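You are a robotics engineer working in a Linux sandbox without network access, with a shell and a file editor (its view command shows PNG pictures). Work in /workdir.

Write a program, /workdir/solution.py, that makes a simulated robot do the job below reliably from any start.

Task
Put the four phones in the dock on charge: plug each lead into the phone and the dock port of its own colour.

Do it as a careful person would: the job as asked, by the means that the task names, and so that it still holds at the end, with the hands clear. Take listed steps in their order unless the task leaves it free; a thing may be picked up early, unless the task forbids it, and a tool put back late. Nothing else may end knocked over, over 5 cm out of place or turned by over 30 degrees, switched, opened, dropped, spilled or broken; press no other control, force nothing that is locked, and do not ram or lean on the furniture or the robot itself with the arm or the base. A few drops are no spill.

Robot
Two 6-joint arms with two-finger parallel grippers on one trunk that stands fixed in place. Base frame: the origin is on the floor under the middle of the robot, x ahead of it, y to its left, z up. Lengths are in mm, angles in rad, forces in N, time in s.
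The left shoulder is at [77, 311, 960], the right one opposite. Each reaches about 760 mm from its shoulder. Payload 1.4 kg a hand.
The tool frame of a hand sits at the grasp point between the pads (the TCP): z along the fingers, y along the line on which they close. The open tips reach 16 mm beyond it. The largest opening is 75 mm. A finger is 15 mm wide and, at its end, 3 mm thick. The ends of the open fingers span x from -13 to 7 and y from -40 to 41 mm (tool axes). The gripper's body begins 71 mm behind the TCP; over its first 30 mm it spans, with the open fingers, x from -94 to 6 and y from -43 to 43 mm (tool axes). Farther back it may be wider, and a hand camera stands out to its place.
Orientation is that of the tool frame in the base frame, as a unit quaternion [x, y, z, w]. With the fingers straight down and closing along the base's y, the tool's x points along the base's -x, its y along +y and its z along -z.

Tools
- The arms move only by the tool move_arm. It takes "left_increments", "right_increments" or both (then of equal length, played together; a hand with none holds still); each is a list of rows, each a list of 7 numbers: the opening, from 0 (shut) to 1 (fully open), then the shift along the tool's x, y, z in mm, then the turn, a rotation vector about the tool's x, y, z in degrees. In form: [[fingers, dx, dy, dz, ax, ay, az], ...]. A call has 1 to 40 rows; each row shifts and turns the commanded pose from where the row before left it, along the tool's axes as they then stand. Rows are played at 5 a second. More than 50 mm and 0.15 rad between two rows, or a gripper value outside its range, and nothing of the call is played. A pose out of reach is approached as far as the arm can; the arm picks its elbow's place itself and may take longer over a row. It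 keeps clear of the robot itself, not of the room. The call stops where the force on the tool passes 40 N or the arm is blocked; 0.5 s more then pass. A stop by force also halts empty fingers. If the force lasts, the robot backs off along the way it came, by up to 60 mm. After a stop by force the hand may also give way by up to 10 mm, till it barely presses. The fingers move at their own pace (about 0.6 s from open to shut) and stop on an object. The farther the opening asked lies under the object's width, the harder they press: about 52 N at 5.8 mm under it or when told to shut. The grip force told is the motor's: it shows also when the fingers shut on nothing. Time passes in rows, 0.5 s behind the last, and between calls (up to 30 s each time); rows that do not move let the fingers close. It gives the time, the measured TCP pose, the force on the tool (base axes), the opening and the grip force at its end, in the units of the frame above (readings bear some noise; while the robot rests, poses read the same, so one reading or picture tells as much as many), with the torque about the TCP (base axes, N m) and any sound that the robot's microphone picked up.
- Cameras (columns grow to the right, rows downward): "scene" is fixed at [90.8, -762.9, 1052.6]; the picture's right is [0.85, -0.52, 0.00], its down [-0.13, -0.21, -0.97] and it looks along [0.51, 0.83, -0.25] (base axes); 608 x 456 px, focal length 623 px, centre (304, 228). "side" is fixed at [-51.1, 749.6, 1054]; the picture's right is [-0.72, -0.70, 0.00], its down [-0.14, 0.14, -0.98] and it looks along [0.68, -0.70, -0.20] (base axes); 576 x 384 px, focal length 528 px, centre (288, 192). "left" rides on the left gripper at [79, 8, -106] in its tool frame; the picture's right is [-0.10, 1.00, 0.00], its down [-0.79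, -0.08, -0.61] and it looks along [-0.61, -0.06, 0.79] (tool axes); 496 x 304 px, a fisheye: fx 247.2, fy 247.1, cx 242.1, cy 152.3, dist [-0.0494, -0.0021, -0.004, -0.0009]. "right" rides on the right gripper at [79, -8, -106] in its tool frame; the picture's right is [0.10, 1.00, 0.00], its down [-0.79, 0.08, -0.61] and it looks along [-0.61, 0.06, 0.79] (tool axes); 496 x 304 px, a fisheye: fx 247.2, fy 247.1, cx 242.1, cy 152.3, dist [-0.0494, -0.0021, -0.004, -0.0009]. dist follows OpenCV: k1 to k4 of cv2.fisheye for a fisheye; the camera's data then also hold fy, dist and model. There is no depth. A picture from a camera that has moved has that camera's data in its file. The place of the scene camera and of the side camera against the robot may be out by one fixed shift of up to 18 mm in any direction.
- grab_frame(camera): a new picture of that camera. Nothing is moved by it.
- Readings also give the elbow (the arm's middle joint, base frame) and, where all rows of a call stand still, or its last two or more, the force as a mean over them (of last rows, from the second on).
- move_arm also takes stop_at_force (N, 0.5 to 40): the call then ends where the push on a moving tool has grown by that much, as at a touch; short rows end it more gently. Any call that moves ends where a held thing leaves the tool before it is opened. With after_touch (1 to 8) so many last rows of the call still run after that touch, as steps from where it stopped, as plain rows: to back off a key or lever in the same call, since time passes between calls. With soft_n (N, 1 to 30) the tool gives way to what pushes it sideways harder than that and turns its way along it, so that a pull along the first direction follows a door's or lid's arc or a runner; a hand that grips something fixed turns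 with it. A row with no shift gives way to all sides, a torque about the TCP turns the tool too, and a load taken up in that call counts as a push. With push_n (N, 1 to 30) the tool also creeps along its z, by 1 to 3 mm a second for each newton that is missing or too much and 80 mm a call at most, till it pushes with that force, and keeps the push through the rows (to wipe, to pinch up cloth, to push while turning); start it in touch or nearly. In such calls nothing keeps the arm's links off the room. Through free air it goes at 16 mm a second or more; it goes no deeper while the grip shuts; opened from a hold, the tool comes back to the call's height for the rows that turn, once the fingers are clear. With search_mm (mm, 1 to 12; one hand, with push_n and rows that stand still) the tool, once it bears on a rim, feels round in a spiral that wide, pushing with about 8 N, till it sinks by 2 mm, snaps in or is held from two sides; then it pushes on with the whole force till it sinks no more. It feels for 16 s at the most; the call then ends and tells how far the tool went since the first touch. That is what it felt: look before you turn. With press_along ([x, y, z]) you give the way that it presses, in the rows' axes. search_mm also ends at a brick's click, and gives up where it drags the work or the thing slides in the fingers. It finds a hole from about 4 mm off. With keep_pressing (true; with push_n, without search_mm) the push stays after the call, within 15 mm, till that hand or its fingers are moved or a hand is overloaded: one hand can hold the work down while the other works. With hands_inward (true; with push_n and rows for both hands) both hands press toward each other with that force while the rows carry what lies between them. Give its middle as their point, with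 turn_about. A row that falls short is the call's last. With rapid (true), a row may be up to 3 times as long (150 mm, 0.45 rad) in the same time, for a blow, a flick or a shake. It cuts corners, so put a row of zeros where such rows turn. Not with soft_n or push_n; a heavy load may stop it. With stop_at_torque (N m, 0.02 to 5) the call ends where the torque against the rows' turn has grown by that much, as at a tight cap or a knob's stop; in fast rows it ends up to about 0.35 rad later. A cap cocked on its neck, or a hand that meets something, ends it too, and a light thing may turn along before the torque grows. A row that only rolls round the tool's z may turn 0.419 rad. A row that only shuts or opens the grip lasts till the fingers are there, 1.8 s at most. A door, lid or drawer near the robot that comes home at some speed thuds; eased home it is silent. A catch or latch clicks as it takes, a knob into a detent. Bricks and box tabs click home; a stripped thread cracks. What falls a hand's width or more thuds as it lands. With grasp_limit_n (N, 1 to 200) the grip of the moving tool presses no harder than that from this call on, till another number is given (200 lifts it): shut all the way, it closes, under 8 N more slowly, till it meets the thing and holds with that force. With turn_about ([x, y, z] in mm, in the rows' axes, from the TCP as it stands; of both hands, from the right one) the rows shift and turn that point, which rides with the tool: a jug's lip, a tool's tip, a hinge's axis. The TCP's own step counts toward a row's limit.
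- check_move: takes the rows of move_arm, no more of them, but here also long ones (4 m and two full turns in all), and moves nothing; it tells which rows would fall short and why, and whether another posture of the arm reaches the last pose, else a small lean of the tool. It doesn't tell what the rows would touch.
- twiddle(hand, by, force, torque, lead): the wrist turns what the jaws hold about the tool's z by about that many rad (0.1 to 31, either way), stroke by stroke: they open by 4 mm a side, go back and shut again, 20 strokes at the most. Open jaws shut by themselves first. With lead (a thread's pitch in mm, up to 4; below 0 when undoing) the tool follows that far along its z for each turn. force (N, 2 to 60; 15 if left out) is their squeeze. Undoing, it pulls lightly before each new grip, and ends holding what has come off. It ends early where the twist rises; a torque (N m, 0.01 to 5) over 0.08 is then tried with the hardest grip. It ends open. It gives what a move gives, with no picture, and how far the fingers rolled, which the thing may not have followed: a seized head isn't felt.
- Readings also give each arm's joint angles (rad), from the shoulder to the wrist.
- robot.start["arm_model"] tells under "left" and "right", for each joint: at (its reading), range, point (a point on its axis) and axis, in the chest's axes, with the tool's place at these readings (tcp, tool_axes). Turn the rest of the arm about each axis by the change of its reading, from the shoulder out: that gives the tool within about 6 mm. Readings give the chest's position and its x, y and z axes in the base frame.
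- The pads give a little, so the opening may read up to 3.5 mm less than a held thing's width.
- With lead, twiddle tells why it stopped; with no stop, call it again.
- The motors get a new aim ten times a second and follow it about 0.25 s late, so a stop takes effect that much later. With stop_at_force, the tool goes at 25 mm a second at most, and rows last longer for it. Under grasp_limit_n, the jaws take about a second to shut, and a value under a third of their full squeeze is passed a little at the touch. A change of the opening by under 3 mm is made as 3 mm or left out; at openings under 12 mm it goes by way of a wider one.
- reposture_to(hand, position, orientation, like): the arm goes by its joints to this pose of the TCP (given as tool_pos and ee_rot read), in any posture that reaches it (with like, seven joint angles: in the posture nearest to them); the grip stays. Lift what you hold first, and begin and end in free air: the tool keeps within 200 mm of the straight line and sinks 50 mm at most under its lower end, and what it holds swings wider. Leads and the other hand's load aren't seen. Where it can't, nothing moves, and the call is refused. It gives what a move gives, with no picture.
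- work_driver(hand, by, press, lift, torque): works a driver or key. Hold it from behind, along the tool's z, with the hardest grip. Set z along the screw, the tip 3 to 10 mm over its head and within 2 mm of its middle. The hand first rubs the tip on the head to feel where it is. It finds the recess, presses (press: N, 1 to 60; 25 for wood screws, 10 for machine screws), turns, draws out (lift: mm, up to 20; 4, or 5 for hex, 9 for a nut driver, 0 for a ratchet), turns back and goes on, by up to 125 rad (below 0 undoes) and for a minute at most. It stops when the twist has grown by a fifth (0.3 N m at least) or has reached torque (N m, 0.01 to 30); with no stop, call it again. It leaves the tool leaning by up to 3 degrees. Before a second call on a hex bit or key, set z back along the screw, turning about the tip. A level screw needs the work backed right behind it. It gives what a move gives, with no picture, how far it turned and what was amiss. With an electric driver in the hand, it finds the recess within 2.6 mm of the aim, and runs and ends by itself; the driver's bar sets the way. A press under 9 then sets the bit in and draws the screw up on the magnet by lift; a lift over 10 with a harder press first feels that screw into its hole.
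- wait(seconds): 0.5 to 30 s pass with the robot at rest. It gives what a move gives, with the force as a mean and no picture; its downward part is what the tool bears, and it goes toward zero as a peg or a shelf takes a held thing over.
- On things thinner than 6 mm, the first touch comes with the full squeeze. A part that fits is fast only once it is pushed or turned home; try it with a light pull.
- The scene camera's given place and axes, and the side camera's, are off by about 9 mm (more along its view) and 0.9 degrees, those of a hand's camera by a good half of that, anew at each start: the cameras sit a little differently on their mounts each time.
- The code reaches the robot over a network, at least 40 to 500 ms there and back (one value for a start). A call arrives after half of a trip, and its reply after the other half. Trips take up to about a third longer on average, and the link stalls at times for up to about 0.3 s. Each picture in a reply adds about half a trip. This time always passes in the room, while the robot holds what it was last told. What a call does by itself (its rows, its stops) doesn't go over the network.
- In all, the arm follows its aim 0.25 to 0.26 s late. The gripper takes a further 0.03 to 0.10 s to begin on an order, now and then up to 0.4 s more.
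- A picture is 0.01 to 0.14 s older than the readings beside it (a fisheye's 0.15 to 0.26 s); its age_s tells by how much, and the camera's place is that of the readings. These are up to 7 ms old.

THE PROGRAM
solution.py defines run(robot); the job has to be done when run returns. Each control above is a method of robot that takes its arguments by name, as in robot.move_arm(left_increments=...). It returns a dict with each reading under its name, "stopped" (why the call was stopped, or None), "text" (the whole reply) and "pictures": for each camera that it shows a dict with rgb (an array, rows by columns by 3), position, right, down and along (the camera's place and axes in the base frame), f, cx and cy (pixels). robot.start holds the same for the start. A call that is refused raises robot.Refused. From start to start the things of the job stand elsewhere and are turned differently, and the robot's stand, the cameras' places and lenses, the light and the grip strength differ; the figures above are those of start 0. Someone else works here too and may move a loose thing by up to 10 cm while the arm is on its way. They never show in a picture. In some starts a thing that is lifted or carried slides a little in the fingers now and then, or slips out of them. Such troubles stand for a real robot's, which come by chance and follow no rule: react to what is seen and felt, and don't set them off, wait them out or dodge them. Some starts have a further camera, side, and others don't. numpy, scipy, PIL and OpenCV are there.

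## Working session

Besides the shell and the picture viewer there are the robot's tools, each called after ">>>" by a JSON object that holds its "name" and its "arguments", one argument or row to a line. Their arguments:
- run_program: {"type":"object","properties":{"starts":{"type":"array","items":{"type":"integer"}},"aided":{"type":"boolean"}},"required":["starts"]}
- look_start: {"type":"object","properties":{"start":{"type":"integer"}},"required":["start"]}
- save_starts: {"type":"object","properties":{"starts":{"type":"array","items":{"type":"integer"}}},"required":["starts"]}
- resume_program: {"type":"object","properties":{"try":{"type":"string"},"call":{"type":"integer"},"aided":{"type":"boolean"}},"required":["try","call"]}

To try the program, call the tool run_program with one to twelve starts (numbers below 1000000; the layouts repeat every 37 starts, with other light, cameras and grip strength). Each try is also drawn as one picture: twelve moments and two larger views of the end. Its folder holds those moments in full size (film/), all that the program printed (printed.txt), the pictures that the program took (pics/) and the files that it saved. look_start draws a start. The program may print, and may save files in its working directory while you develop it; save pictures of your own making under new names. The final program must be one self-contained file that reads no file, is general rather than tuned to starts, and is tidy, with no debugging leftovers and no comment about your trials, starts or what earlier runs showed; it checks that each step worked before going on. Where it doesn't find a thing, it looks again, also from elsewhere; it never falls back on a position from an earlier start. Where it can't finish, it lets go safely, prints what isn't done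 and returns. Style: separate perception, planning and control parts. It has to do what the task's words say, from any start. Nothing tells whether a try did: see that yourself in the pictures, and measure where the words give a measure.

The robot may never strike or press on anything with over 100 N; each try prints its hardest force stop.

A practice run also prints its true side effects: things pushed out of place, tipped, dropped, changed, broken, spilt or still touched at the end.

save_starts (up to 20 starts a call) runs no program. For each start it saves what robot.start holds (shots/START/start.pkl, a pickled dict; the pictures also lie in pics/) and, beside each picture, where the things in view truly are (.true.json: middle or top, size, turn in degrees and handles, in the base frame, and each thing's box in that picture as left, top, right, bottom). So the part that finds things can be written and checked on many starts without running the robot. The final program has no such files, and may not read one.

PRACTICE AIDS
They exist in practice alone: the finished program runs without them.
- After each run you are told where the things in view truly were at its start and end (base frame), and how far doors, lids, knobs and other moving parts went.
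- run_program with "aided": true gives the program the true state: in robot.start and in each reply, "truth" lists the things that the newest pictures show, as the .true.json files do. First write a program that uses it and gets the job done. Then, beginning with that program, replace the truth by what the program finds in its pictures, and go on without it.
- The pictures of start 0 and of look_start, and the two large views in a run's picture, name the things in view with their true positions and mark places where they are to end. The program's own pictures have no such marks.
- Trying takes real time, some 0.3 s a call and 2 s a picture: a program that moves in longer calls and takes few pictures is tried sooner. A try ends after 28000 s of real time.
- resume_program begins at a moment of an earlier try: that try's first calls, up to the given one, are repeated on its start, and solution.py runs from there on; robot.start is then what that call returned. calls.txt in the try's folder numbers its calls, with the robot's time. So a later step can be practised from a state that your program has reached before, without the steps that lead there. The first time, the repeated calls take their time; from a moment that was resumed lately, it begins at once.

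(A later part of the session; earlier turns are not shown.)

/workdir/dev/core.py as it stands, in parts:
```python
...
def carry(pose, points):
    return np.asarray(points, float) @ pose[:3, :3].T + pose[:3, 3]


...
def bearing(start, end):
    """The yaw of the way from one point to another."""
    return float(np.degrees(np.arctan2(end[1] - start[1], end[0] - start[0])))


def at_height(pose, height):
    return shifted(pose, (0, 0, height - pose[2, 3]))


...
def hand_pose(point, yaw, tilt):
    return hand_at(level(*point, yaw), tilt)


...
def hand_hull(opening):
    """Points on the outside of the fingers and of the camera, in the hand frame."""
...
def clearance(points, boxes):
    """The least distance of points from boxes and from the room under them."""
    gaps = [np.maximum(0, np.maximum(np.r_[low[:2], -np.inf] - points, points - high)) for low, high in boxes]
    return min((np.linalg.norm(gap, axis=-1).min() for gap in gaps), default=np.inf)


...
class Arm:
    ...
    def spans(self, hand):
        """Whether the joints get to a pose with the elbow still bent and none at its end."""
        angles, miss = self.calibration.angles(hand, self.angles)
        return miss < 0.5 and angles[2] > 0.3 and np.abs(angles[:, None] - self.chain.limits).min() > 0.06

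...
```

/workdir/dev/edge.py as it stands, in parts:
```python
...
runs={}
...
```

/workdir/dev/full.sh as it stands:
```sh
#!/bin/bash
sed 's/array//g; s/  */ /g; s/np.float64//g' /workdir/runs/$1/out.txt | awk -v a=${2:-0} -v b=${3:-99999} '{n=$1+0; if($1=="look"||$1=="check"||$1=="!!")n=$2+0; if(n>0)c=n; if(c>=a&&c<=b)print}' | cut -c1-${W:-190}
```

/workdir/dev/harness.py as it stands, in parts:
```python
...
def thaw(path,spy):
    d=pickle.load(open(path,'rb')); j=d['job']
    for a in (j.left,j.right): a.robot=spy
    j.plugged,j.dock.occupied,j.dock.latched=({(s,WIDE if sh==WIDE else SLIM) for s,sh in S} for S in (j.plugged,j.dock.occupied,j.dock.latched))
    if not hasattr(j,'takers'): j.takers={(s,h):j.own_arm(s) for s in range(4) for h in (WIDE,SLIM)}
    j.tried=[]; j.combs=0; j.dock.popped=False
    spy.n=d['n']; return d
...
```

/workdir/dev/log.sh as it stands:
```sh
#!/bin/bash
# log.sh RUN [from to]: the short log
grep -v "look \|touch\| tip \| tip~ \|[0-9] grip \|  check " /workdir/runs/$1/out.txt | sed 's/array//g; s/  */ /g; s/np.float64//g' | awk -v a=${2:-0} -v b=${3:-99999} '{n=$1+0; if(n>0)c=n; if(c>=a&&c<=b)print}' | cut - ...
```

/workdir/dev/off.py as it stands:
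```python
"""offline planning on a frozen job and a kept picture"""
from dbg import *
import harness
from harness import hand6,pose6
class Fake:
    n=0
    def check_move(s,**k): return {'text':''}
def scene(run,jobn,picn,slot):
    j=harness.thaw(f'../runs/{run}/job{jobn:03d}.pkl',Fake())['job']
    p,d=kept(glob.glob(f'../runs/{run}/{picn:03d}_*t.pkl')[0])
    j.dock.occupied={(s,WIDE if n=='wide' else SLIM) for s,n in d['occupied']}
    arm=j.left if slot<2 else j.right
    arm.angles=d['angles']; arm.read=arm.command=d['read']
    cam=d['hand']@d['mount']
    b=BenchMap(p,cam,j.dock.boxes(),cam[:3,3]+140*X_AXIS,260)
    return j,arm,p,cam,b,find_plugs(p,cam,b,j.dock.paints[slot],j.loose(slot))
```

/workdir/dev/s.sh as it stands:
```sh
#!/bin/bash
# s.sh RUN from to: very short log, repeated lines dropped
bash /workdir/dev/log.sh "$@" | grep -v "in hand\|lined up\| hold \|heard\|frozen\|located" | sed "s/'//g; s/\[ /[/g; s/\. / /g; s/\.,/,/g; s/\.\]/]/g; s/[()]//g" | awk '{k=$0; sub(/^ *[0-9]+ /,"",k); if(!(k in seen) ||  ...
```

View /workdir/v/a.png

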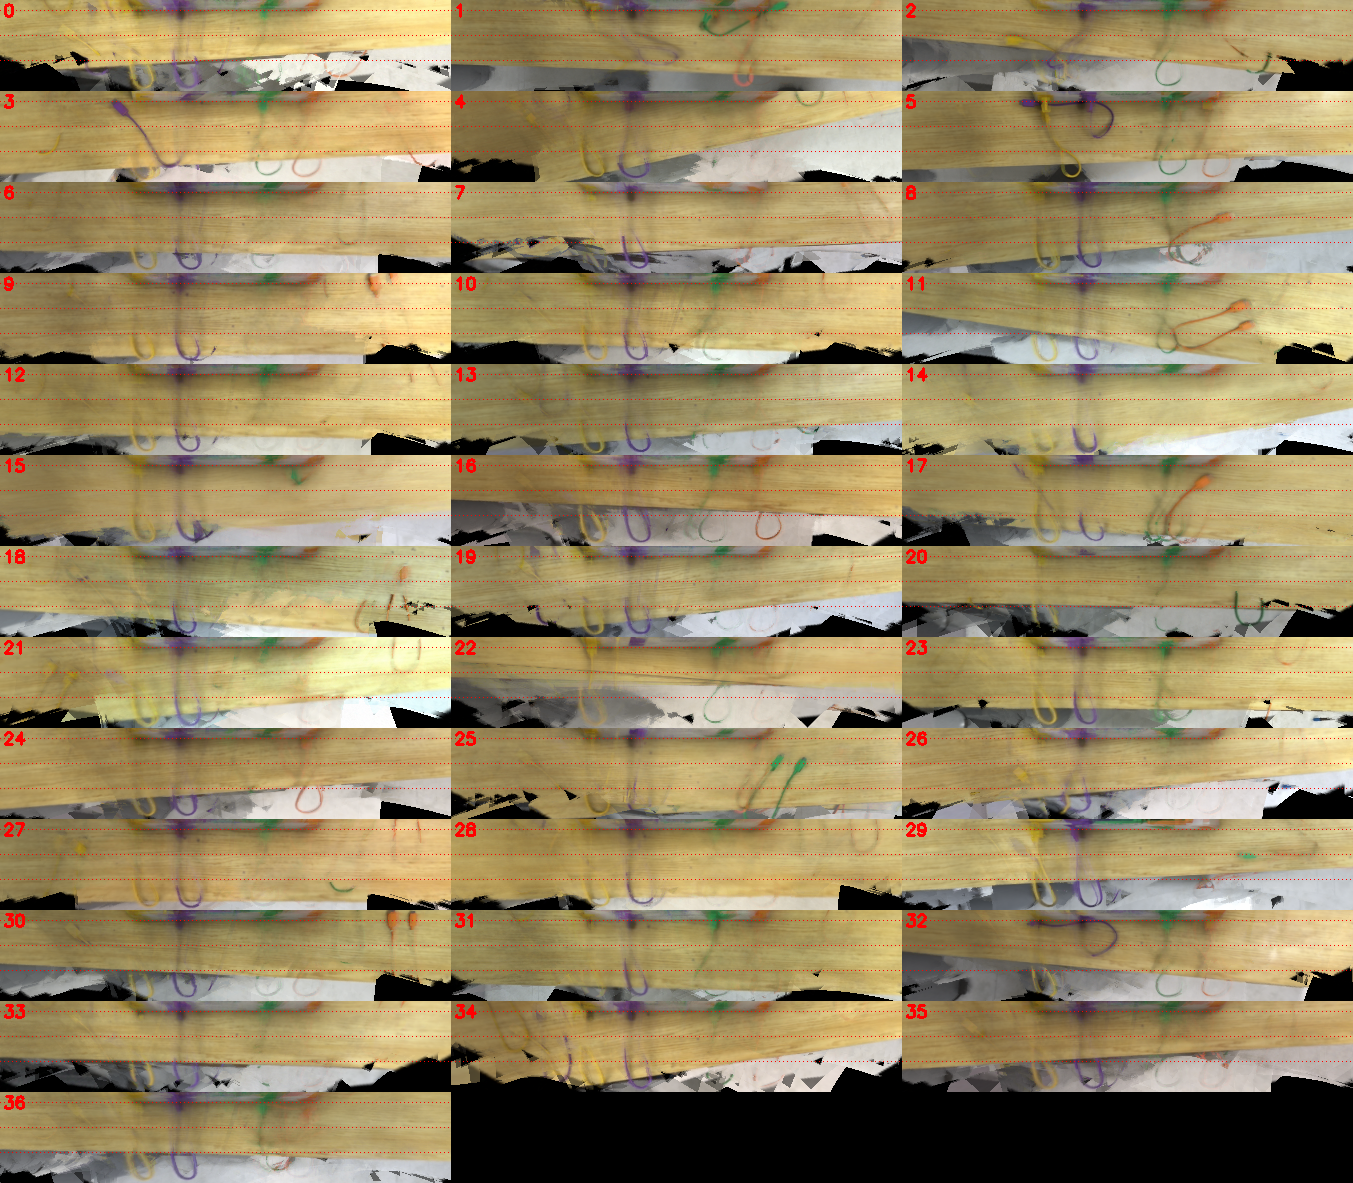

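```bash
cd /workdir/dev; cat >> edge.py <<'E'
for k,m in zip(sorted(runs),ims):
    m=m.astype(float); m=cv2.medianBlur(m.astype(np.uint8),5).astype(float); seen=m.sum(2)>30
    bg=np.log((m[...,0]+3)/(m[...,1]+3)); ref=np.median(bg[25:35,100:350])
    off=np.where(seen,np.where(bg>ref+0.2,1,-1),0); off[:15]=0
    best=max(((off*(x<a+s*y)).sum(),a,s) for a in range(-150,-50,2) for s in np.arange(-.3,.3,.01))
    d=pickle.load(open(sorted(glob.glob(runs[k][1]+'/[0-9]*_*t.pkl'))[12],'rb')); t=d['truth']['charging dock']
    print(k,best[1],round(np.degrees(np.arctan(best[2]))),'dock yaw',t['yaw']+90,'edge yaw in base',round(t['yaw']+90-np.degrees(np.arctan(best[2]))),'front',d['dock'][:2,3].round())
E
python edge.py
```

```text
0 -98 -4 dock yaw -4.0 edge yaw in base 0 front [488.   0.]
1 -124 2 dock yaw 3.0 edge yaw in base 1 front [480.  73.]
2 -96 6 dock yaw 6.0 edge yaw in base 0 front [458. -39.]
3 -124 -3 dock yaw -3.0 edge yaw in base 0 front [374. 123.]
4 -110 -12 dock yaw -10.0 edge yaw in base 2 front [398.  31.]
5 -120 -2 dock yaw -1.0 edge yaw in base 1 front [448.  54.]
6 -122 1 dock yaw 1.0 edge yaw in base 0 front [366.  65.]
7 -118 -2 dock yaw 3.0 edge yaw in base 5 front [497. 120.]
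8 -114 -5 dock yaw -5.0 edge yaw in base 0 front [403.  34.]
9 -144 -1 dock yaw 0.0 edge yaw in base 1 front [421.  49.]
10 -130 2 dock yaw 2.0 edge yaw in base 0 front [419.  -2.]
11 -120 8 dock yaw 8.0 edge yaw in base 0 front [410.  -3.]
12 -124 1 dock yaw 1.0 edge yaw in base 0 front [415.  56.]
13 -124 -4 dock yaw -4.0 edge yaw in base 0 front [423. 121.]
14 -146 -10 dock yaw -4.0 edge yaw in base 6 front [365. 152.]
15 -124 -3 dock yaw -4.0 edge yaw in base -1 front [345.  63.]
16 -86 2 dock yaw 3.0 edge yaw in base 1 front [436. 119.]
17 -134 5 dock yaw 4.0 edge yaw in base -1 front [422. -53.]
18 -134 3 dock yaw 4.0 edge yaw in base 1 front [426. 102.]
19 -118 -6 dock yaw -6.0 edge yaw in base 0 front [462.   4.]
20 -100 1 dock yaw 1.0 edge yaw in base 0 front [496.  11.]
21 -126 -6 dock yaw -5.0 edge yaw in base 1 front [424.  63.]
22 -72 1 dock yaw -4.0 edge yaw in base -5 front [486. -28.]
23 -124 1 dock yaw 1.0 edge yaw in base 0 front [462. -23.]
24 -108 -4 dock yaw -4.0 edge yaw in base 0 front [398. 177.]
25 -148 -3 dock yaw 1.0 edge yaw in base 4 front [516. 166.]
26 -102 -5 dock yaw -5.0 edge yaw in base 0 front [444. 114.]
27 -144 0 dock yaw 0.0 edge yaw in base 0 front [399.  17.]
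28 -136 -1 dock yaw 1.0 edge yaw in base 2 front [379. 111.]
29 -98 -3 dock yaw -3.0 edge yaw in base 0 front [340.  52.]
30 -108 3 dock yaw 3.0 edge yaw in base 0 front [394.  62.]
31 -136 2 dock yaw 2.0 edge yaw in base 0 front [482. 118.]
32 -102 5 dock yaw 6.0 edge yaw in base 1 front [465.  57.]
33 -106 2 dock yaw 2.0 edge yaw in base 0 front [503.  18.]
34 -120 -9 dock yaw -9.0 edge yaw in base 0 front [520.  15.]
35 -90 -3 dock yaw -3.0 edge yaw in base 0 front [400. 112.]
36 -104 1 dock yaw 1.0 edge yaw in base 0 front [393.  76.]
```

```bash
cd /workdir/dev; for r in $(ls ../runs | grep "^03[1-6]\|^041"); do echo -n "$r: "; grep "^[0-9]* hold" ../runs/$r/out.txt | sed 's/[][]/ /g' | awk '{printf "(%d %d %d|%d) ",$3,$4,$5,$7}' | cut -c1-170; echo; done 2>/dev/null | grep "(" | head -70
```

```text
031_start11: (67 -164 49|-9) (68 -81 47|-9) (66 -83 47|-9) (64 -5 47|-20) (66 84 48|-9) (65 166 49|-9) 
031_start13: (67 -166 47|-9) (65 -86 48|-20) (64 -87 44|-20) (43 -6 40|-32) (68 83 50|-9) (67 164 50|-9) (67 2 48|-9) (67 83 50|-9) 
031_start16: (64 -165 47|-9) (64 -86 46|-20) (65 -87 44|-20) (42 -6 38|-32) (65 85 48|-9) (67 166 50|-9) (66 1 47|-9) (67 83 48|-9) 
031_start2: (67 -164 50|-9) (67 -83 49|-9) (66 166 47|-9) (65 4 46|-20) (67 84 47|-9) 
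031_start20: (63 -165 46|-20) (61 -84 45|-20) (63 -82 44|-20) (42 -4 40|-32) (65 85 45|-20) (64 164 45|-20) (42 5 40|-32) (65 84 45|-20) 
031_start22: (66 -83 47|-9) (67 -164 46|-9) (66 -83 47|-9) (65 -4 46|-20) (65 85 46|-20) (64 166 48|-20) (44 5 41|-33) (63 87 46|-20) 
031_start23: (66 -164 48|-9) (66 -86 47|-8) (64 -84 46|-9) (63 -4 46|-20) (64 84 45|-20) (66 166 47|-9) (40 6 43|-32) (42 5 40|-32) (63 84 45|-20) 
031_start25: (40 -167 40|-32) (42 -167 40|-33) (42 -167 40|-33) (43 -168 39|-33) (63 83 46|-20) (64 2 44|-20) (62 83 45|-20) 
031_start36: (67 -166 47|-9) (66 -84 47|-8) (66 -85 47|-9) (65 -3 48|-20) (67 85 48|-9) (67 165 50|-9) (68 84 50|-9) (66 3 48|-9) 
031_start4: (69 -164 49|-9) (64 -85 48|-9) (68 -85 48|-9) (65 -3 47|-9) (65 83 48|-9) (65 165 49|-9) (66 3 49|-9) (67 83 49|-9) 
031_start7: (41 -167 41|-33) (41 -87 38|-32) (42 -87 41|-33) (42 -86 43|-33) (40 -89 42|-31) (64 3 45|-20) (64 82 45|-20) 
031_start8: (66 -166 47|-9) (67 -85 47|-9) (69 -84 47|-9) (65 -5 47|-20) (65 84 49|-9) (66 166 47|-8) (66 84 48|-9) 
032_start10: (66 -162 49|-9) (64 -82 48|-9) (66 -83 47|-9) (62 -2 46|-20) (67 84 47|-9) (65 165 48|-9) (63 5 45|-20) (67 83 47|-9) 
032_start12: (67 -165 48|-9) (67 -84 46|-9) (66 -84 47|-9) (64 -5 44|-20) (66 85 48|-9) (65 165 49|-9) (66 2 47|-9) (66 83 47|-9) 
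032_start18: (65 -168 46|-20) (64 -86 46|-20) (42 -88 41|-33) (44 -6 42|-32) (66 83 50|-9) (66 163 49|-8) (67 81 50|-9) (65 2 48|-9) 
032_start19: (67 -167 47|-9) (66 -86 46|-9) (65 -86 46|-9) (66 -5 46|-20) (64 84 46|-8) (64 164 46|-8) (62 1 44|-20) (65 84 45|-8) 
032_start21: (67 -166 48|-9) (66 -84 47|-9) (66 -84 46|-9) (65 -4 46|-20) (67 82 50|-9) (66 164 50|-9) (67 2 48|-9) (66 83 48|-9) 
032_start24: (66 -166 47|-9) (65 -86 47|-20) (66 -86 46|-20) (45 -7 38|-32) (67 163 50|-9) (67 2 50|-9) (65 83 49|-9) 
032_start26: (68 -165 48|-10) (65 -85 49|-20) (65 -85 47|-20) (44 -7 40|-33) (67 82 48|-9) (65 164 48|-9) (66 2 48|-9) (65 82 48|-9) 
032_start27: (67 -168 49|-9) (66 -84 47|-9) (68 -86 48|-9) (68 -3 47|-9) (67 84 49|-9) (67 165 50|-9) (67 1 49|-9) (68 82 49|-9) 
032_start28: (68 -166 49|-9) (68 -83 49|-9) (64 -4 47|-20) (67 -85 47|-9) (67 84 49|-9) (68 164 49|-9) (70 1 50|-9) (66 84 49|-9) 
032_start30: (67 -166 47|-9) (67 -83 47|-9) (67 -84 47|-9) (65 -2 48|-20) (66 83 48|-9) (66 165 49|-9) (68 1 49|-9) (65 82 48|-9) 
032_start6: (67 -166 47|-9) (66 -84 47|-9) (68 -84 48|-9) (67 -3 48|-20) (67 85 51|-9) (67 164 50|-9) (68 1 49|-9) (66 83 50|-9) 
032_start9: (66 -165 47|-9) (64 -85 45|-8) (66 -84 47|-9) (63 -5 44|-20) (67 84 48|-9) (65 164 47|-9) (66 2 47|-9) (66 84 47|-9) 
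033_start11: (66 -164 47|-9) (65 -82 48|-8) (66 -83 48|-9) (64 -4 46|-20) (65 85 47|-9) (67 166 48|-9) (69 3 46|-9) (68 85 48|-9) 
033_start14: (67 -167 48|-9) (67 -86 52|-9) (69 -84 52|-9) (44 -7 41|-33) (67 83 50|-9) (66 163 49|-9) (66 1 49|-9) (64 82 48|-9) 
033_start15: (66 -164 47|-9) (67 -84 48|-9) (68 -84 49|-9) (67 -2 48|-9) (66 166 50|-9) (67 84 49|-9) (66 2 47|-9) 
033_start16: (66 -166 47|-9) (63 -86 46|-20) (66 -87 44|-20) (43 -6 41|-33) (65 85 47|-9) (67 165 49|-9) (66 2 47|-9) (68 83 48|-9) 
033_start2: (67 -165 49|-9) (65 -83 48|-9) (65 -3 47|-20) (67 84 48|-9) (67 165 48|-9) (64 5 45|-20) (67 85 47|-9) 
033_start24: (68 -166 47|-9) (65 -87 46|-20) (66 -87 46|-20) (44 -7 39|-32) (66 81 49|-9) (66 164 51|-9) (65 1 48|-9) (68 82 51|-9) 
033_start29: (67 -166 49|-9) (68 -84 50|-9) (67 -85 49|-9) (68 -2 48|-10) (66 84 49|-9) (68 2 49|-9) (68 83 50|-9) (67 165 50|-9) 
033_start31: (64 -169 45|-20) (42 -84 41|-33) (42 -87 39|-32) (43 -6 40|-33) (66 83 47|-9) (64 163 48|-9) (65 2 45|-20) (66 83 48|-9) 
033_start33: (66 -163 47|-20) (41 -86 43|-33) (42 -87 44|-32) (42 -3 41|-33) (66 86 45|-21) (64 166 47|-20) (42 7 40|-32) (65 88 43|-21) 
033_start34: (64 -168 45|-21) (66 -86 45|-20) (66 -85 45|-20) (45 -7 42|-33) (42 83 41|-33) (41 163 42|-33) (41 2 43|-33) (40 83 42|-33) 
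033_start35: (66 -168 48|-9) (67 -84 47|-9) (68 -85 47|-9) (43 -7 42|-32) (68 82 50|-9) (68 165 52|-9) (69 1 50|-9) (68 82 52|-9) 
033_start8: (67 -166 48|-9) (67 -85 47|-8) (65 -83 47|-9) (64 -4 46|-20) (66 84 49|-9) (66 165 49|-9) (66 4 47|-9) (66 83 47|-9) 
034_start2: (68 -164 49|-9) (67 -84 48|-9) (65 -2 48|-21) (67 -83 48|-9) (66 85 47|-9) (66 166 47|-9) (65 4 47|-20) (67 85 47|-9) 
034_start25: (41 -168 37|-33) (40 -169 39|-32) (42 -166 39|-32) (42 -168 42|-33) (42 -168 39|-33) (63 83 44|-20) (41 -168 39|-33) (64 2 45|-20) (64 82 43|-20) 
034_start7: (41 -167 41|-33) (42 -87 41|-32) (41 -87 43|-32) (43 -87 41|-33) (64 4 45|-20) (65 84 47|-9) 
035_start7: (66 83 47|-9) (68 164 49|-9) 
036_start37: (66 -166 47|-9) (63 -86 45|-20) (63 -86 45|-20) (42 -5 40|-33) (64 83 46|-20) (64 164 44|-20) (41 4 40|-32) (63 83 45|-20) 
036_start38: (64 -165 48|-20) (41 -86 41|-33) (43 -87 43|-33) (42 -5 39|-32) (68 84 48|-9) (68 165 50|-9) (64 4 46|-20) (69 84 49|-9) 
036_start40: (66 -167 48|-9) (67 -84 47|-9) (67 -86 47|-9) (44 -8 44|-33) (67 82 49|-9) (68 163 50|-9) (67 0 50|-9) (69 82 51|-9) 
036_start41: (66 -165 49|-9) (66 -85 48|-9) (66 -85 49|-9) (67 -2 48|-9) (67 82 47|-9) (67 163 47|-8) (67 1 47|-8) (67 84 47|-8) 
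036_start42: (65 -165 49|-9) (67 -82 48|-9) (68 -85 48|-9) (66 -3 49|-20) (68 82 49|-10) (68 163 50|-9) (67 2 47|-21) (68 83 50|-9) 
036_start43: (67 -166 49|-9) (68 -84 49|-9) (67 -85 48|-9) (67 -5 47|-21) (67 83 49|-9) (67 164 50|-9) (66 2 48|-9) (66 83 48|-9) 
036_start44: (42 -168 41|-33) (41 -86 41|-33) (42 -87 39|-32) (41 -87 44|-33) (64 3 46|-21) (66 83 47|-9) (67 83 47|-9) (66 164 48|-9) 
036_start45: (66 -165 49|-9) (67 -85 47|-9) (66 -86 47|-9) (65 -3 48|-20) (65 84 50|-9) (67 163 49|-9) (67 4 47|-9) (65 84 49|-9) 
036_start46: (66 -165 47|-9) (65 -85 45|-9) (65 -85 46|-8) (64 -3 45|-20) (65 83 47|-9) (65 165 48|-9) (66 2 46|-9) (65 83 47|-9) 
036_start47: (64 -165 47|-9) (66 -83 49|-8) (64 -83 47|-9) (62 -4 46|-20) (67 83 49|-9) (67 166 49|-9) (65 7 45|-20) (69 83 49|-9) 
036_start48: (66 -164 47|-9) (67 -83 47|-9) (66 -83 47|-9) (64 -3 46|-20) (65 84 47|-9) (66 165 49|-9) (65 3 47|-20) (66 84 47|-9) 
036_start49: (67 -167 49|-8) (66 -85 46|-9) (66 -84 45|-9) (63 -6 45|-20) (67 83 50|-9) (66 166 50|-9) (68 2 50|-9) (65 83 48|-8) 
041_start51: (68 -167 48|-9) (66 -86 50|-21) (67 -85 49|-20) (43 -7 42|-33) (44 -7 41|-33) (47 -4 46|-34) (68 82 50|-9) (67 163 49|-9) (66 1 48|-9) (66 82 50|-9) 
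041_start53: (69 -165 48|-9) (66 -88 46|-20) (64 -86 46|-20) (44 -6 42|-33) (67 84 48|-9) (67 164 50|-9) (68 1 50|-10) (66 84 48|-9) 
041_start54: (68 -163 50|-9) (67 -81 48|-9) (69 -83 48|-9) (66 -3 47|-9) (69 83 50|-10) (67 165 49|-9) (65 1 50|-21) (68 84 49|-9) 
041_start55: (66 -166 48|-20) (45 -88 43|-33) (42 -87 41|-33) (43 -6 43|-33) (66 82 49|-9) (66 162 49|-9) (67 0 48|-9) (68 81 49|-9) 
041_start56: (67 -166 47|-9) (67 -86 47|-9) (67 -84 46|-9) (65 -6 45|-20) (63 84 44|-8) (66 163 46|-8) (61 2 44|-20) (64 84 45|-8) 
041_start57: (63 -165 45|-20) (63 -83 44|-20) (41 -3 40|-33) (65 86 44|-20) (64 166 46|-20) (43 5 42|-33) (64 85 44|-20) 
041_start58: (65 -167 47|-9) (66 -84 48|-9) (68 -85 48|-9) (65 -3 49|-20) (66 83 48|-9) (67 163 50|-9) (65 1 48|-8) (67 83 49|-9) 
041_start59: (67 -165 49|-9) (67 -82 48|-9) (65 -84 46|-9) (63 -3 45|-20) (65 87 47|-20) (66 166 47|-9) (43 7 40|-32) (65 87 46|-20) (66 -84 48|-9) (66 -83 48|-9) 
041_start60: (66 -164 47|-9) (65 -84 46|-9) (66 -82 46|-9) (63 -5 44|-20) (63 86 46|-20) (65 166 46|-8) (43 5 41|-33) (63 84 45|-20) (66 -165 48|-9) 
041_start61: (68 -167 48|-9) (65 -86 48|-21) (65 -86 47|-20) (43 -7 39|-33) (65 82 48|-9) (67 163 49|-9) (66 1 48|-8) (65 83 48|-9) 
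041_start62: (42 -167 40|-33) (43 -167 42|-33) (42 -168 38|-32) (42 -167 39|-32) (43 -167 40|-33) (64 83 45|-20) (64 1 45|-20) (63 82 44|-20) 
041_start63: (68 -166 48|-9) (65 -85 48|-20) (66 -86 48|-21) (44 -6 40|-32) (67 82 48|-9) (66 164 49|-9) (66 1 47|-9) (66 82 48|-9) 
```

```bash
cd /workdir/dev; ls ../runs/041_start62 | grep job; cat > h1.py <<'E'
from off import *
for run in ('041_start62','036_start44','033_start34','033_start31'):
    f=sorted(glob.glob(f'../runs/{run}/job*.pkl'))[0]
    j=harness.thaw(f,Fake())['job']
    for arm in (j.right,j.left):
      print(run,arm.side,arm.shoulder)
      for y in RAILS_Y:
        if arm.sign*y<-1: continue
        yaw=bearing(arm.shoulder,(70,y))
        s=''
        for tilt in (22,35,45,55):
            xs=[x for x in range(70,9,-5) if arm.spans(at_height(hand_pose((x,y,RAIL_TOP),yaw,tilt),RAIL_TOP+16))and arm.spans(at_height(hand_pose((x,y,RAIL_TOP),yaw,tilt),RAIL_TOP-10))]
            x=xs[0] if xs else 10
            s+=f' | tilt {tilt}: x {xs[:1]} top {arm.spans(hand_pose((x,y,105),yaw,tilt))} clear {clearance(carry(hand_pose((x,y,RAIL_TOP-12),yaw,tilt),hand_hull(0)[:27]),DOCK_BOXES):.0f}'
        print(y,round(yaw),s)
E
python h1.py; W=150 bash s.sh 041_start62 150 420 | head -50
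```

```text
job050.pkl
job171.pkl
job366.pkl
job431.pkl
job576.pkl
job639.pkl
041_start62 right [-474.7 -451.5  196.5]
0.0 40  | tilt 22: x [] top False clear 80 | tilt 35: x [] top False clear 75 | tilt 45: x [30] top False clear 53 | tilt 55: x [70] top True clear 13
-82.0 34  | tilt 22: x [] top False clear 85 | tilt 35: x [40] top False clear 55 | tilt 45: x [70] top True clear 23 | tilt 55: x [70] top True clear 21
-164.0 28  | tilt 22: x [25] top False clear 88 | tilt 35: x [70] top True clear 57 | tilt 45: x [70] top True clear 51 | tilt 55: x [70] top True clear 48
041_start62 left [-453.   144.6  199.9]
164.0 2  | tilt 22: x [70] top True clear 56 | tilt 35: x [70] top True clear 49 | tilt 45: x [70] top True clear 45 | tilt 55: x [70] top True clear 46
82.0 -7  | tilt 22: x [70] top True clear 56 | tilt 35: x [70] top True clear 48 | tilt 45: x [70] top True clear 45 | tilt 55: x [70] top True clear 45
0.0 -15  | tilt 22: x [70] top True clear 54 | tilt 35: x [70] top True clear 45 | tilt 45: x [70] top True clear 42 | tilt 55: x [70] top True clear 41
036_start44 right [-476.4 -401.   216.1]
0.0 36  | tilt 22: x [] top False clear 83 | tilt 35: x [20] top False clear 70 | tilt 45: x [70] top True clear 20 | tilt 55: x [70] top True clear 18
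-82.0 30  | tilt 22: x [] top False clear 88 | tilt 35: x [70] top True clear 36 | tilt 45: x [70] top True clear 29 | tilt 55: x [70] top True clear 26
-164.0 23  | tilt 22: x [50] top False clear 73 | tilt 35: x [70] top True clear 55 | tilt 45: x [70] top True clear 49 | tilt 55: x [70] top True clear 46
036_start44 left [-423.7  207.   202.6]
164.0 -5  | tilt 22: x [70] top True clear 56 | tilt 35: x [70] top True clear 49 | tilt 45: x [70] top True clear 45 | tilt 55: x [70] top True clear 45
82.0 -14  | tilt 22: x [70] top True clear 55 | tilt 35: x [70] top True clear 46 | tilt 45: x [70] top True clear 42 | tilt 55: x [70] top True clear 42
0.0 -23  | tilt 22: x [70] top True clear 52 | tilt 35: x [70] top True clear 41 | tilt 45: x [70] top True clear 37 | tilt 55: x [70] top True clear 35
033_start34 right [-411.5 -383.   211.3]
0.0 39  | tilt 22: x [20] top False clear 74 | tilt 35: x [70] top True clear 29 | tilt 45: x [70] top True clear 17 | tilt 55: x [70] top True clear 15
-82.0 32  | tilt 22: x [70] top True clear 49 | tilt 35: x [70] top True clear 34 | tilt 45: x [70] top True clear 26 | tilt 55: x [70] top True clear 24
-164.0 24  | tilt 22: x [70] top True clear 63 | tilt 35: x [70] top True clear 55 | tilt 45: x [70] top True clear 50 | tilt 55: x [70] top True clear 46
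033_start34 left [-497.3  212.5  203.9]
164.0 -5  | tilt 22: x [70] top True clear 56 | tilt 35: x [70] top True clear 49 | tilt 45: x [70] top True clear 45 | tilt 55: x [70] top True clear 45
82.0 -13  | tilt 22: x [65] top False clear 58 | tilt 35: x [70] top True clear 46 | tilt 45: x [70] top True clear 43 | tilt 55: x [70] top True clear 43
0.0 -21  | tilt 22: x [35] top False clear 77 | tilt 35: x [70] top True clear 43 | tilt 45: x [70] top True clear 39 | tilt 55: x [70] top True clear 37
033_start31 right [-426.1 -402.   193. ]
0.0 39  | tilt 22: x [] top False clear 80 | tilt 35: x [60] top False clear 34 | tilt 45: x [70] top True clear 16 | tilt 55: x [70] top True clear 14
-82.0 33  | tilt 22: x [50] top False clear 59 | tilt 35: x [70] top True clear 34 | tilt 45: x [70] top True clear 25 | tilt 55: x [70] top True clear 23
-164.0 26  | tilt 22: x [70] top True clear 64 | tilt 35: x [70] top True clear 56 | tilt 45: x [70] top True clear 50 | tilt 55: x [70] top True clear 47
033_start31 left [-415.7  192.5  197.4]
164.0 -3  | tilt 22: x [70] top True clear 56 | tilt 35: x [70] top True clear 49 | tilt 45: x [70] top True clear 45 | tilt 55: x [70] top True clear 45
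82.0 -13  | tilt 22: x [70] top True clear 55 | tilt 35: x [70] top True clear 46 | tilt 45: x [70] top True clear 43 | tilt 55: x [70] top True clear 43
0.0 -22  | tilt 22: x [70] top True clear 53 | tilt 35: x [70] top True clear 42 | tilt 45: x [70] top True clear 38 | tilt 55: x [70] top True clear 36
 159 pushed True [-1.6 0 5.2] [-14, 82, 22], 0, 90
171 seated wide purple 0.2 1.0, 1.0 {wide: [-15, 82, 22], 0, 90, slim: [-14, 40, 51], 1, 90}
== connect 0 t 204
 174 plugs yellow [slim, [51, 333, 3, -13], 0.73, 286, wide, [63, 374, 4, -14], 0.72, 300]
 177 plugs yellow [slim, [52, 330, 2, -17], 0.81, 183, wide, [65, 372, 3, -16], 0.78, 188]
193 picked slim w 11.8 [0.5 -1 -0.1] 0.62, 0.76
 194 carry [[48, 331, 22], [48, 331, 22], [-51, 250, 22], [-51, 123, 22], [-21, 123, 22], [-21, 123, 33]]
 246 pushed True [-3.2 0.2 1.6] [-14, 122, 51], 1, 90
258 seated slim yellow -0.7 0.94, 0.94 {wide: [-48, 290, 4], 55, 90, slim: [-14, 122, 51], 0, 90}
 261 plugs yellow [wide, [-38, 302, 4, 54], 0.86, 287]
 264 plugs yellow [wide, [-37, 304, 3, 54], 0.88, 189]
272 picked wide w 14.7 [-0.4 -0.9 -0.3] 0.86, 0.86
 273 carry [[-38, 302, 22], [-23, 205, 22], [-23, 205, 22]]
 312 pushed True [-6.8 1.5 6.4] [10, 171, 23], 1, 88
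325 TROUBLE in sight_dock the dock is not where it was
329 seated wide yellow 1.2 0.3, 0.74 {wide: [-16, 163, 23], 5, 88, slim: [-13, 123, 51], 0, 91}
332 seated wide yellow 1.6 0.4, 1.0 {wide: [-16, 163, 23], 5, 88, slim: [-13, 123, 51], 0, 91}
 354 pushed True [-3.5 -0.1 0.4] [-14, 165, 23], 0, 88
366 seated wide yellow 0.4 1.0, 1.0 {wide: [-14, 165, 22], 0, 88, slim: [-13, 123, 51], 0, 91}
== connect 2 t 489
 371 plugs green [wide, [45, -240, 4, 3], 0.8, 291, slim, [46, -282, 3, 4], 0.83, 283]
 374 plugs green [slim, [47, -282, 4, 1], 0.56, 176, wide, [48, -239, 3, 2], 0.79, 177]
383 picked wide w 14.7 [0.1 -0.9 -0.2] 0.8, 0.8
 384 carry [[47, -239, 22], [47, -250, 22], [-53, -250, 22], [-53, -123, 22], [-23, -123, 22], [-23, -123, 22]]
393 TROUBLE in examine_plug the plug has tipped in the fingers
407 put down [-62.7 -183.9 0 -55 -29.8 0.1]
-- recover
```

```bash
cd /workdir/dev; cat raw.py; cat ../runs/040_start51/printed.txt | head -30; ls ../runs/040_start51/pics | grep png | tr '\n' ' ' | sed 's/.png//g; s/_left/L/g; s/_right/R/g'
```

```text
"""raw.py RUN out cols scale picnumbers...: sheet of the plain pictures of a run"""
import cv2,glob,sys
from dbg import grid,np
run,out,cols,k=sys.argv[1],sys.argv[2],int(sys.argv[3]),float(sys.argv[4])
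fs=glob.glob(f'/workdir/runs/{run}/pics/*.png'); ims=[]
for n in sys.argv[5:]:
    f=min(fs,key=lambda f:abs(int(f.split('/')[-1].split('_')[0])-int(n)))
    im=cv2.resize((255*(cv2.imread(f)/255)**.7).astype(np.uint8),None,fx=k,fy=k,interpolation=cv2.INTER_CUBIC); cv2.putText(im,f.split('/')[-1][:-4],(3,16),0,.55,(0,0,255),2); ims.append(im)
cv2.imwrite('/workdir/v/'+out,grid(ims,cols))
Setback: the left arm was held up.
Setback: the plug does not show between the fingers.
Setback: the dock is not where it was.
Setback: the plug is not between the fingers.
Setback: the plug is not between the fingers.
Setback: there is no way to the port.
Setback: there is no way to the port.
Setback: there is no way to the port.
Setback: there is no way to the port.
Setback: there is no way to the port.
Setback: there is no way to the port.
Setback: there is no way to the port.
Setback: there is no way to the port.
Setback: there is no way to the port.
Setback: there is no way to the port.
Setback: there is no way to the port.
Setback: there is no way to the port.
Setback: there is no way to the port.
Setback: there is no way to the port.
Setback: there is no way to the port.
Setback: there is no way to the port.
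Setback: there is no way to the port.
Setback: there is no way to the port.
Setback: there is no way to the port.
Setback: there is no way to the port.
Setback: the dock is not where it was.
Giving up: the left camera did not find the dock.
Not done: the wide plug of the green lead is not in its port.
Not done: the slim plug of the green lead is not in its port.
000L 000R 000_scene 000_side 006L 010L 013L 017L 020L 024L 030R 033R 037R 040R 044R 047R 078L 101L 1059L 1064R 1067R 1075R 1082R 1264L 1269R 1272R 1281R 132L 1462L 1468R 1475R 1483R 1497R 1504R 1512R 1527R 1530R 1537R 156L 159L 163L 166L 169L 1716L 1722R 1725R 1732R 1739R 173L 1744R 178R 182R 185R 188R 1924L 1929R 192R 1936R 1943R 1957R 195R 1960R 1965R 1973R 201L 204L 214L 2152L 2157R 2160R 2166R 222R 228L 231L 2347L 234L 2352R 2359R 2366R 236L 2378R 2381R 2388R 2393R 239L 246L 248L 250L 252L 255L 2572L 2577R 2584R 2589R 2595R 2602R 2615R 2618R 2624R 270L 274L 277L 2802L 2807R 2815R 2822R 2837L 2840L 2843L 2844L 2847L 2850L 2855R 2858R 2865R 286L 292R 299L 302L 3046L 3051R 3054R 3062R 306L 313L 315L 317L 319L 321L 3242L 3247R 3254R 3263R 3277R 3280R 3288R 337L 340L 343L 3468L 3473R 3476R 3485R 351L 358R 362L 3665L 366L 3670R 3677R 3684R 368L 3698R 3701R 3708R 3715R 374L 376L 378L 3896L 3901R 3904R 3911R 393L 396L 400L 407L 4090L 4096R 4103R 4110R 4124R 4127R 4133R 4139R 413R 418L 421L 425L 4318L 4323R 4326R 432L 4332R 434L 436L 439L 441L 443L 445L 449L 4512L 4517R 4520R 4526R 4704L 4709R 4717R 4723R 4736R 4739R 4742R 4747R 4753R 475L 480L 483L 492L 4931L 4936R 4939R 4944R 499R 503L 506L 509L 5123L 5128R 5135R 5141R 5154R 5157R 5162R 5187L 518L 5193R 5196R 5199R 5207R 5209R 520L 5211R 5213R 5215R 5218R 5222R 5226R 5236R 5238R 523L 5240R 5254R 5257R 525L 5260R 5267R 5275L 527L 5280R 5283R 5287R 5291R 5295R 5299R 529L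 5301R 5304R 5310R 531L 5324R 5329L 5332L 5335L 5338L 5343R 5346R 5349R 5352R 5359R 5366L 5371R 5374R 5377R 5380R 5381R 5406L 5411L 5414L 5417L 5420L 5423L 5426L 5429L 5432L 5435L 5438L 5441L 5444L 5447L 5450L 5453L 5456L 5459L 545L 5462L 5465L 5468L 546L 5471L 5474L 5477L 5480L 549L 550L 553L 554L 559L 564L 567L 570L 573L 577L 580L 583L 586L 589L 592L 595L 598L 604R 607R 610R 613R 616R 619R 624L 627L 630L 633R 640L 642L 643L 650L 652L 667L 672R 675R 678R 684R 691R 706R 709R 712R 720R 727L 733R 736R 739R 747R 756R 763L 768R 772R 779R 787R 796R 811R 814R 822R 831R 842R 858R 862R 869R 876R 
```

```bash
cd /workdir/dev; python raw.py 040_start51 a.png 3 1.0 604 633 672 706 733 772 1064 2855 5157 5193 5207 5215
```

```text
(no output)
```

View /workdir/v/a.png

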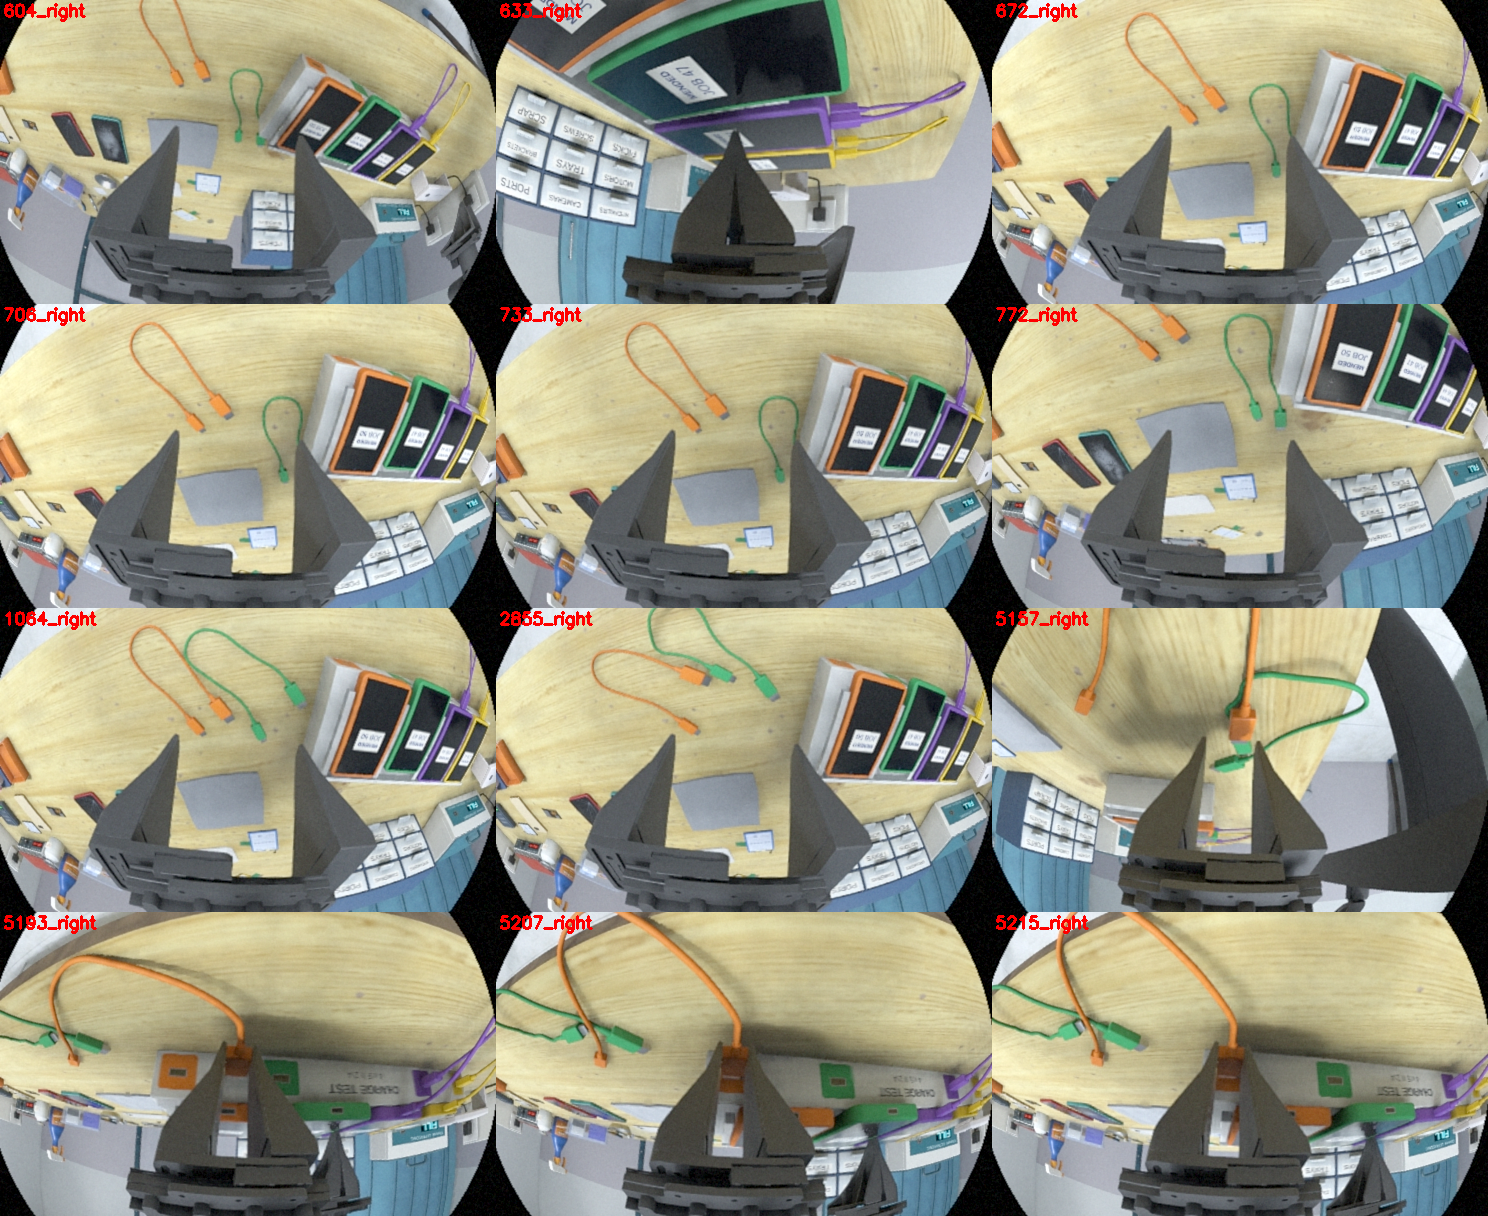

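```bash
cd /workdir/dev; python raw.py 040_start51 a.png 3 1.0 619 624 627 630 640 642 643 650 652 667 675 678; W=170 bash full.sh 041_start51 400 450 | cut -c1-170
```

```text
 403 touch [-63. 299.5 2.3 61.2 -30.1 -0.1] aim [-63.3 299.1] [ 0.1 -0.3 1.9]
 look 404 left [-63. 299. 2. 61. -30. -0.] [0. 0. 0. 0. 0. 0.] None
405 picked wide w 14.8 [-0.2 -1. 0.1] (1.0, 1.0)
 406 carry [([-53., 319., 22.]), ([-23., 205., 22.]), ([-23., 205., 22.])]
414 hold [ 43.8 -7.5 42.3 53.6 -33. -0.3] [-1.5 -1.4 25.4]
 415 in hand [-0.2 -0.4 0. ] (([-34., 204., 23.]), 1, 93)
 425 lined up [-1.3 0.1 0.2 -0.1 0. -0.1] (89, 0.83) [0.3 0.4 0.2] (([-25., 164., 22.]), 0, 89)
 427 tip~ [ 0.4 -0.2 -0.1] F [-2.5 0. 1.4]
 429 tip~ [ 0.6 -0.1 -0. ] F [-2.6 0.1 0.6]
 431 tip [ 2.7 0.1 -0.3 0.2 -0.3 -0.3] F [-2.5 0.9 -3.6] (([-23., 164., 22.]), 1, 89)
 433 tip [ 3.1 0. -0.3 0.3 0.4 -0.2] F [-8.4 1.3 -2.7] (([-23., 164., 23.]), 1, 88)
 435 tip [ 2.7 0.2 -0.2 0.6 0.5 -0.1] F [-9.3 0.4 -8. ] (([-23., 164., 23.]), 1, 88)
 437 tip [ 2.5 0.3 -0. 0.7 0.9 -0.1] F [-10.7 0.3 -8.7] (([-23., 164., 23.]), 1, 88)
 439 tip [ 4.1 -0.2 -0.1 0.4 0.3 -0.1] F [-10.7 1.9 -9.8] (([-21., 163., 23.]), 1, 88)
 look 441 left [-24. 163. 20. 1. -31. -0.] [ 4.2 -2. -1. -0.2 0.2 -0.3] (79, 0.81)
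 441 tip [ 6.8 -0.7 1.3 0.9 -0.7 0. ] F [-11.3 2.1 -15.8] (([-21., 163., 24.]), 2, 86)
 look 443 left [-12. 165. 22. 0. -34. -0.] [ 7.1 -2.2 0.2 0.8 -1.1 -0.4] (67, 0.65)
 443 tip [18. 1.3 5.4 -0. -3.9 -0.2] F [-15.9 0.6 -10.4] (([-19., 163., 28.]), 3, 74)
 444 pushed False [-0.9 0. 0.1] (([-44., 157., 17.]), 4, 63)
 look 447 left [-53. 196. 18. 4. -34. -2.] [10.8 -8. -4.5 -0.4 0.5 -1.7] (83, 0.78)
 447 in hand None (([-57., 196., 19.]), 5, 67)
447 TROUBLE in examine_plug the plug does not show between the fingers
```

View /workdir/v/a.png

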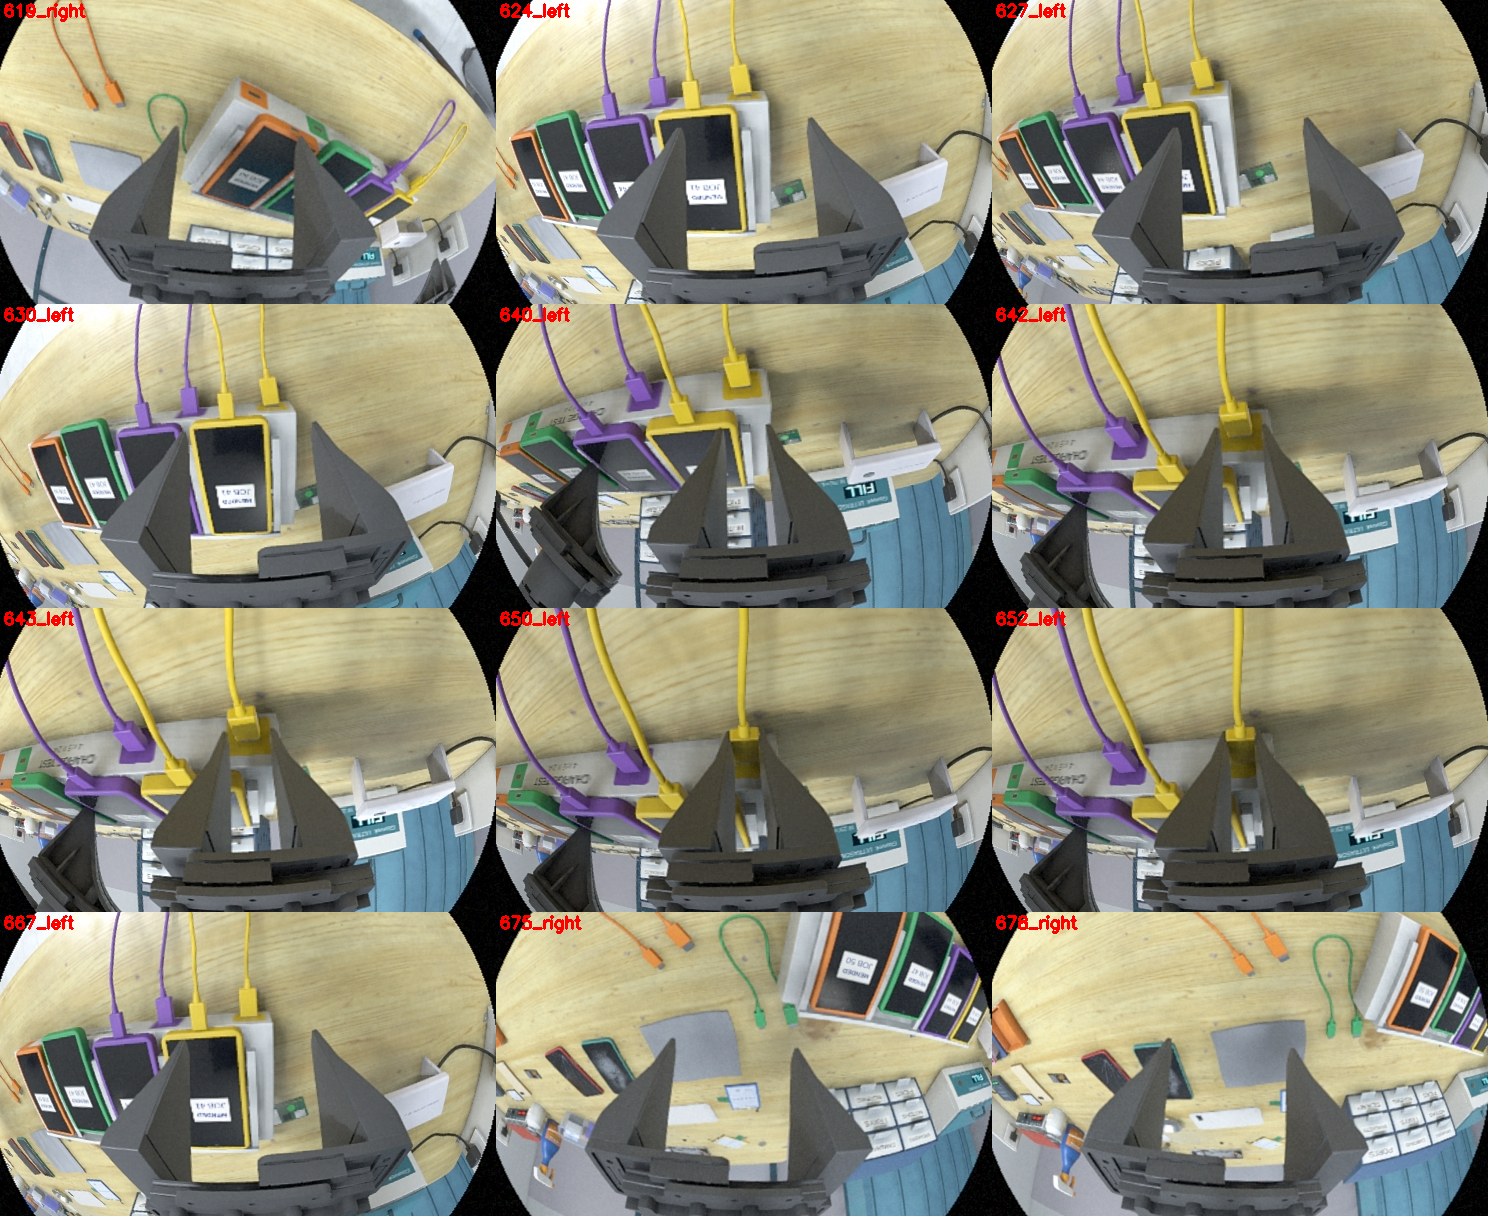

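```bash
cd /workdir/dev; python raw.py 040_start51 a.png 3 1.0 413 421 425 436 445 449 480 503 520 531 545 564
```

```text
(no output)
```

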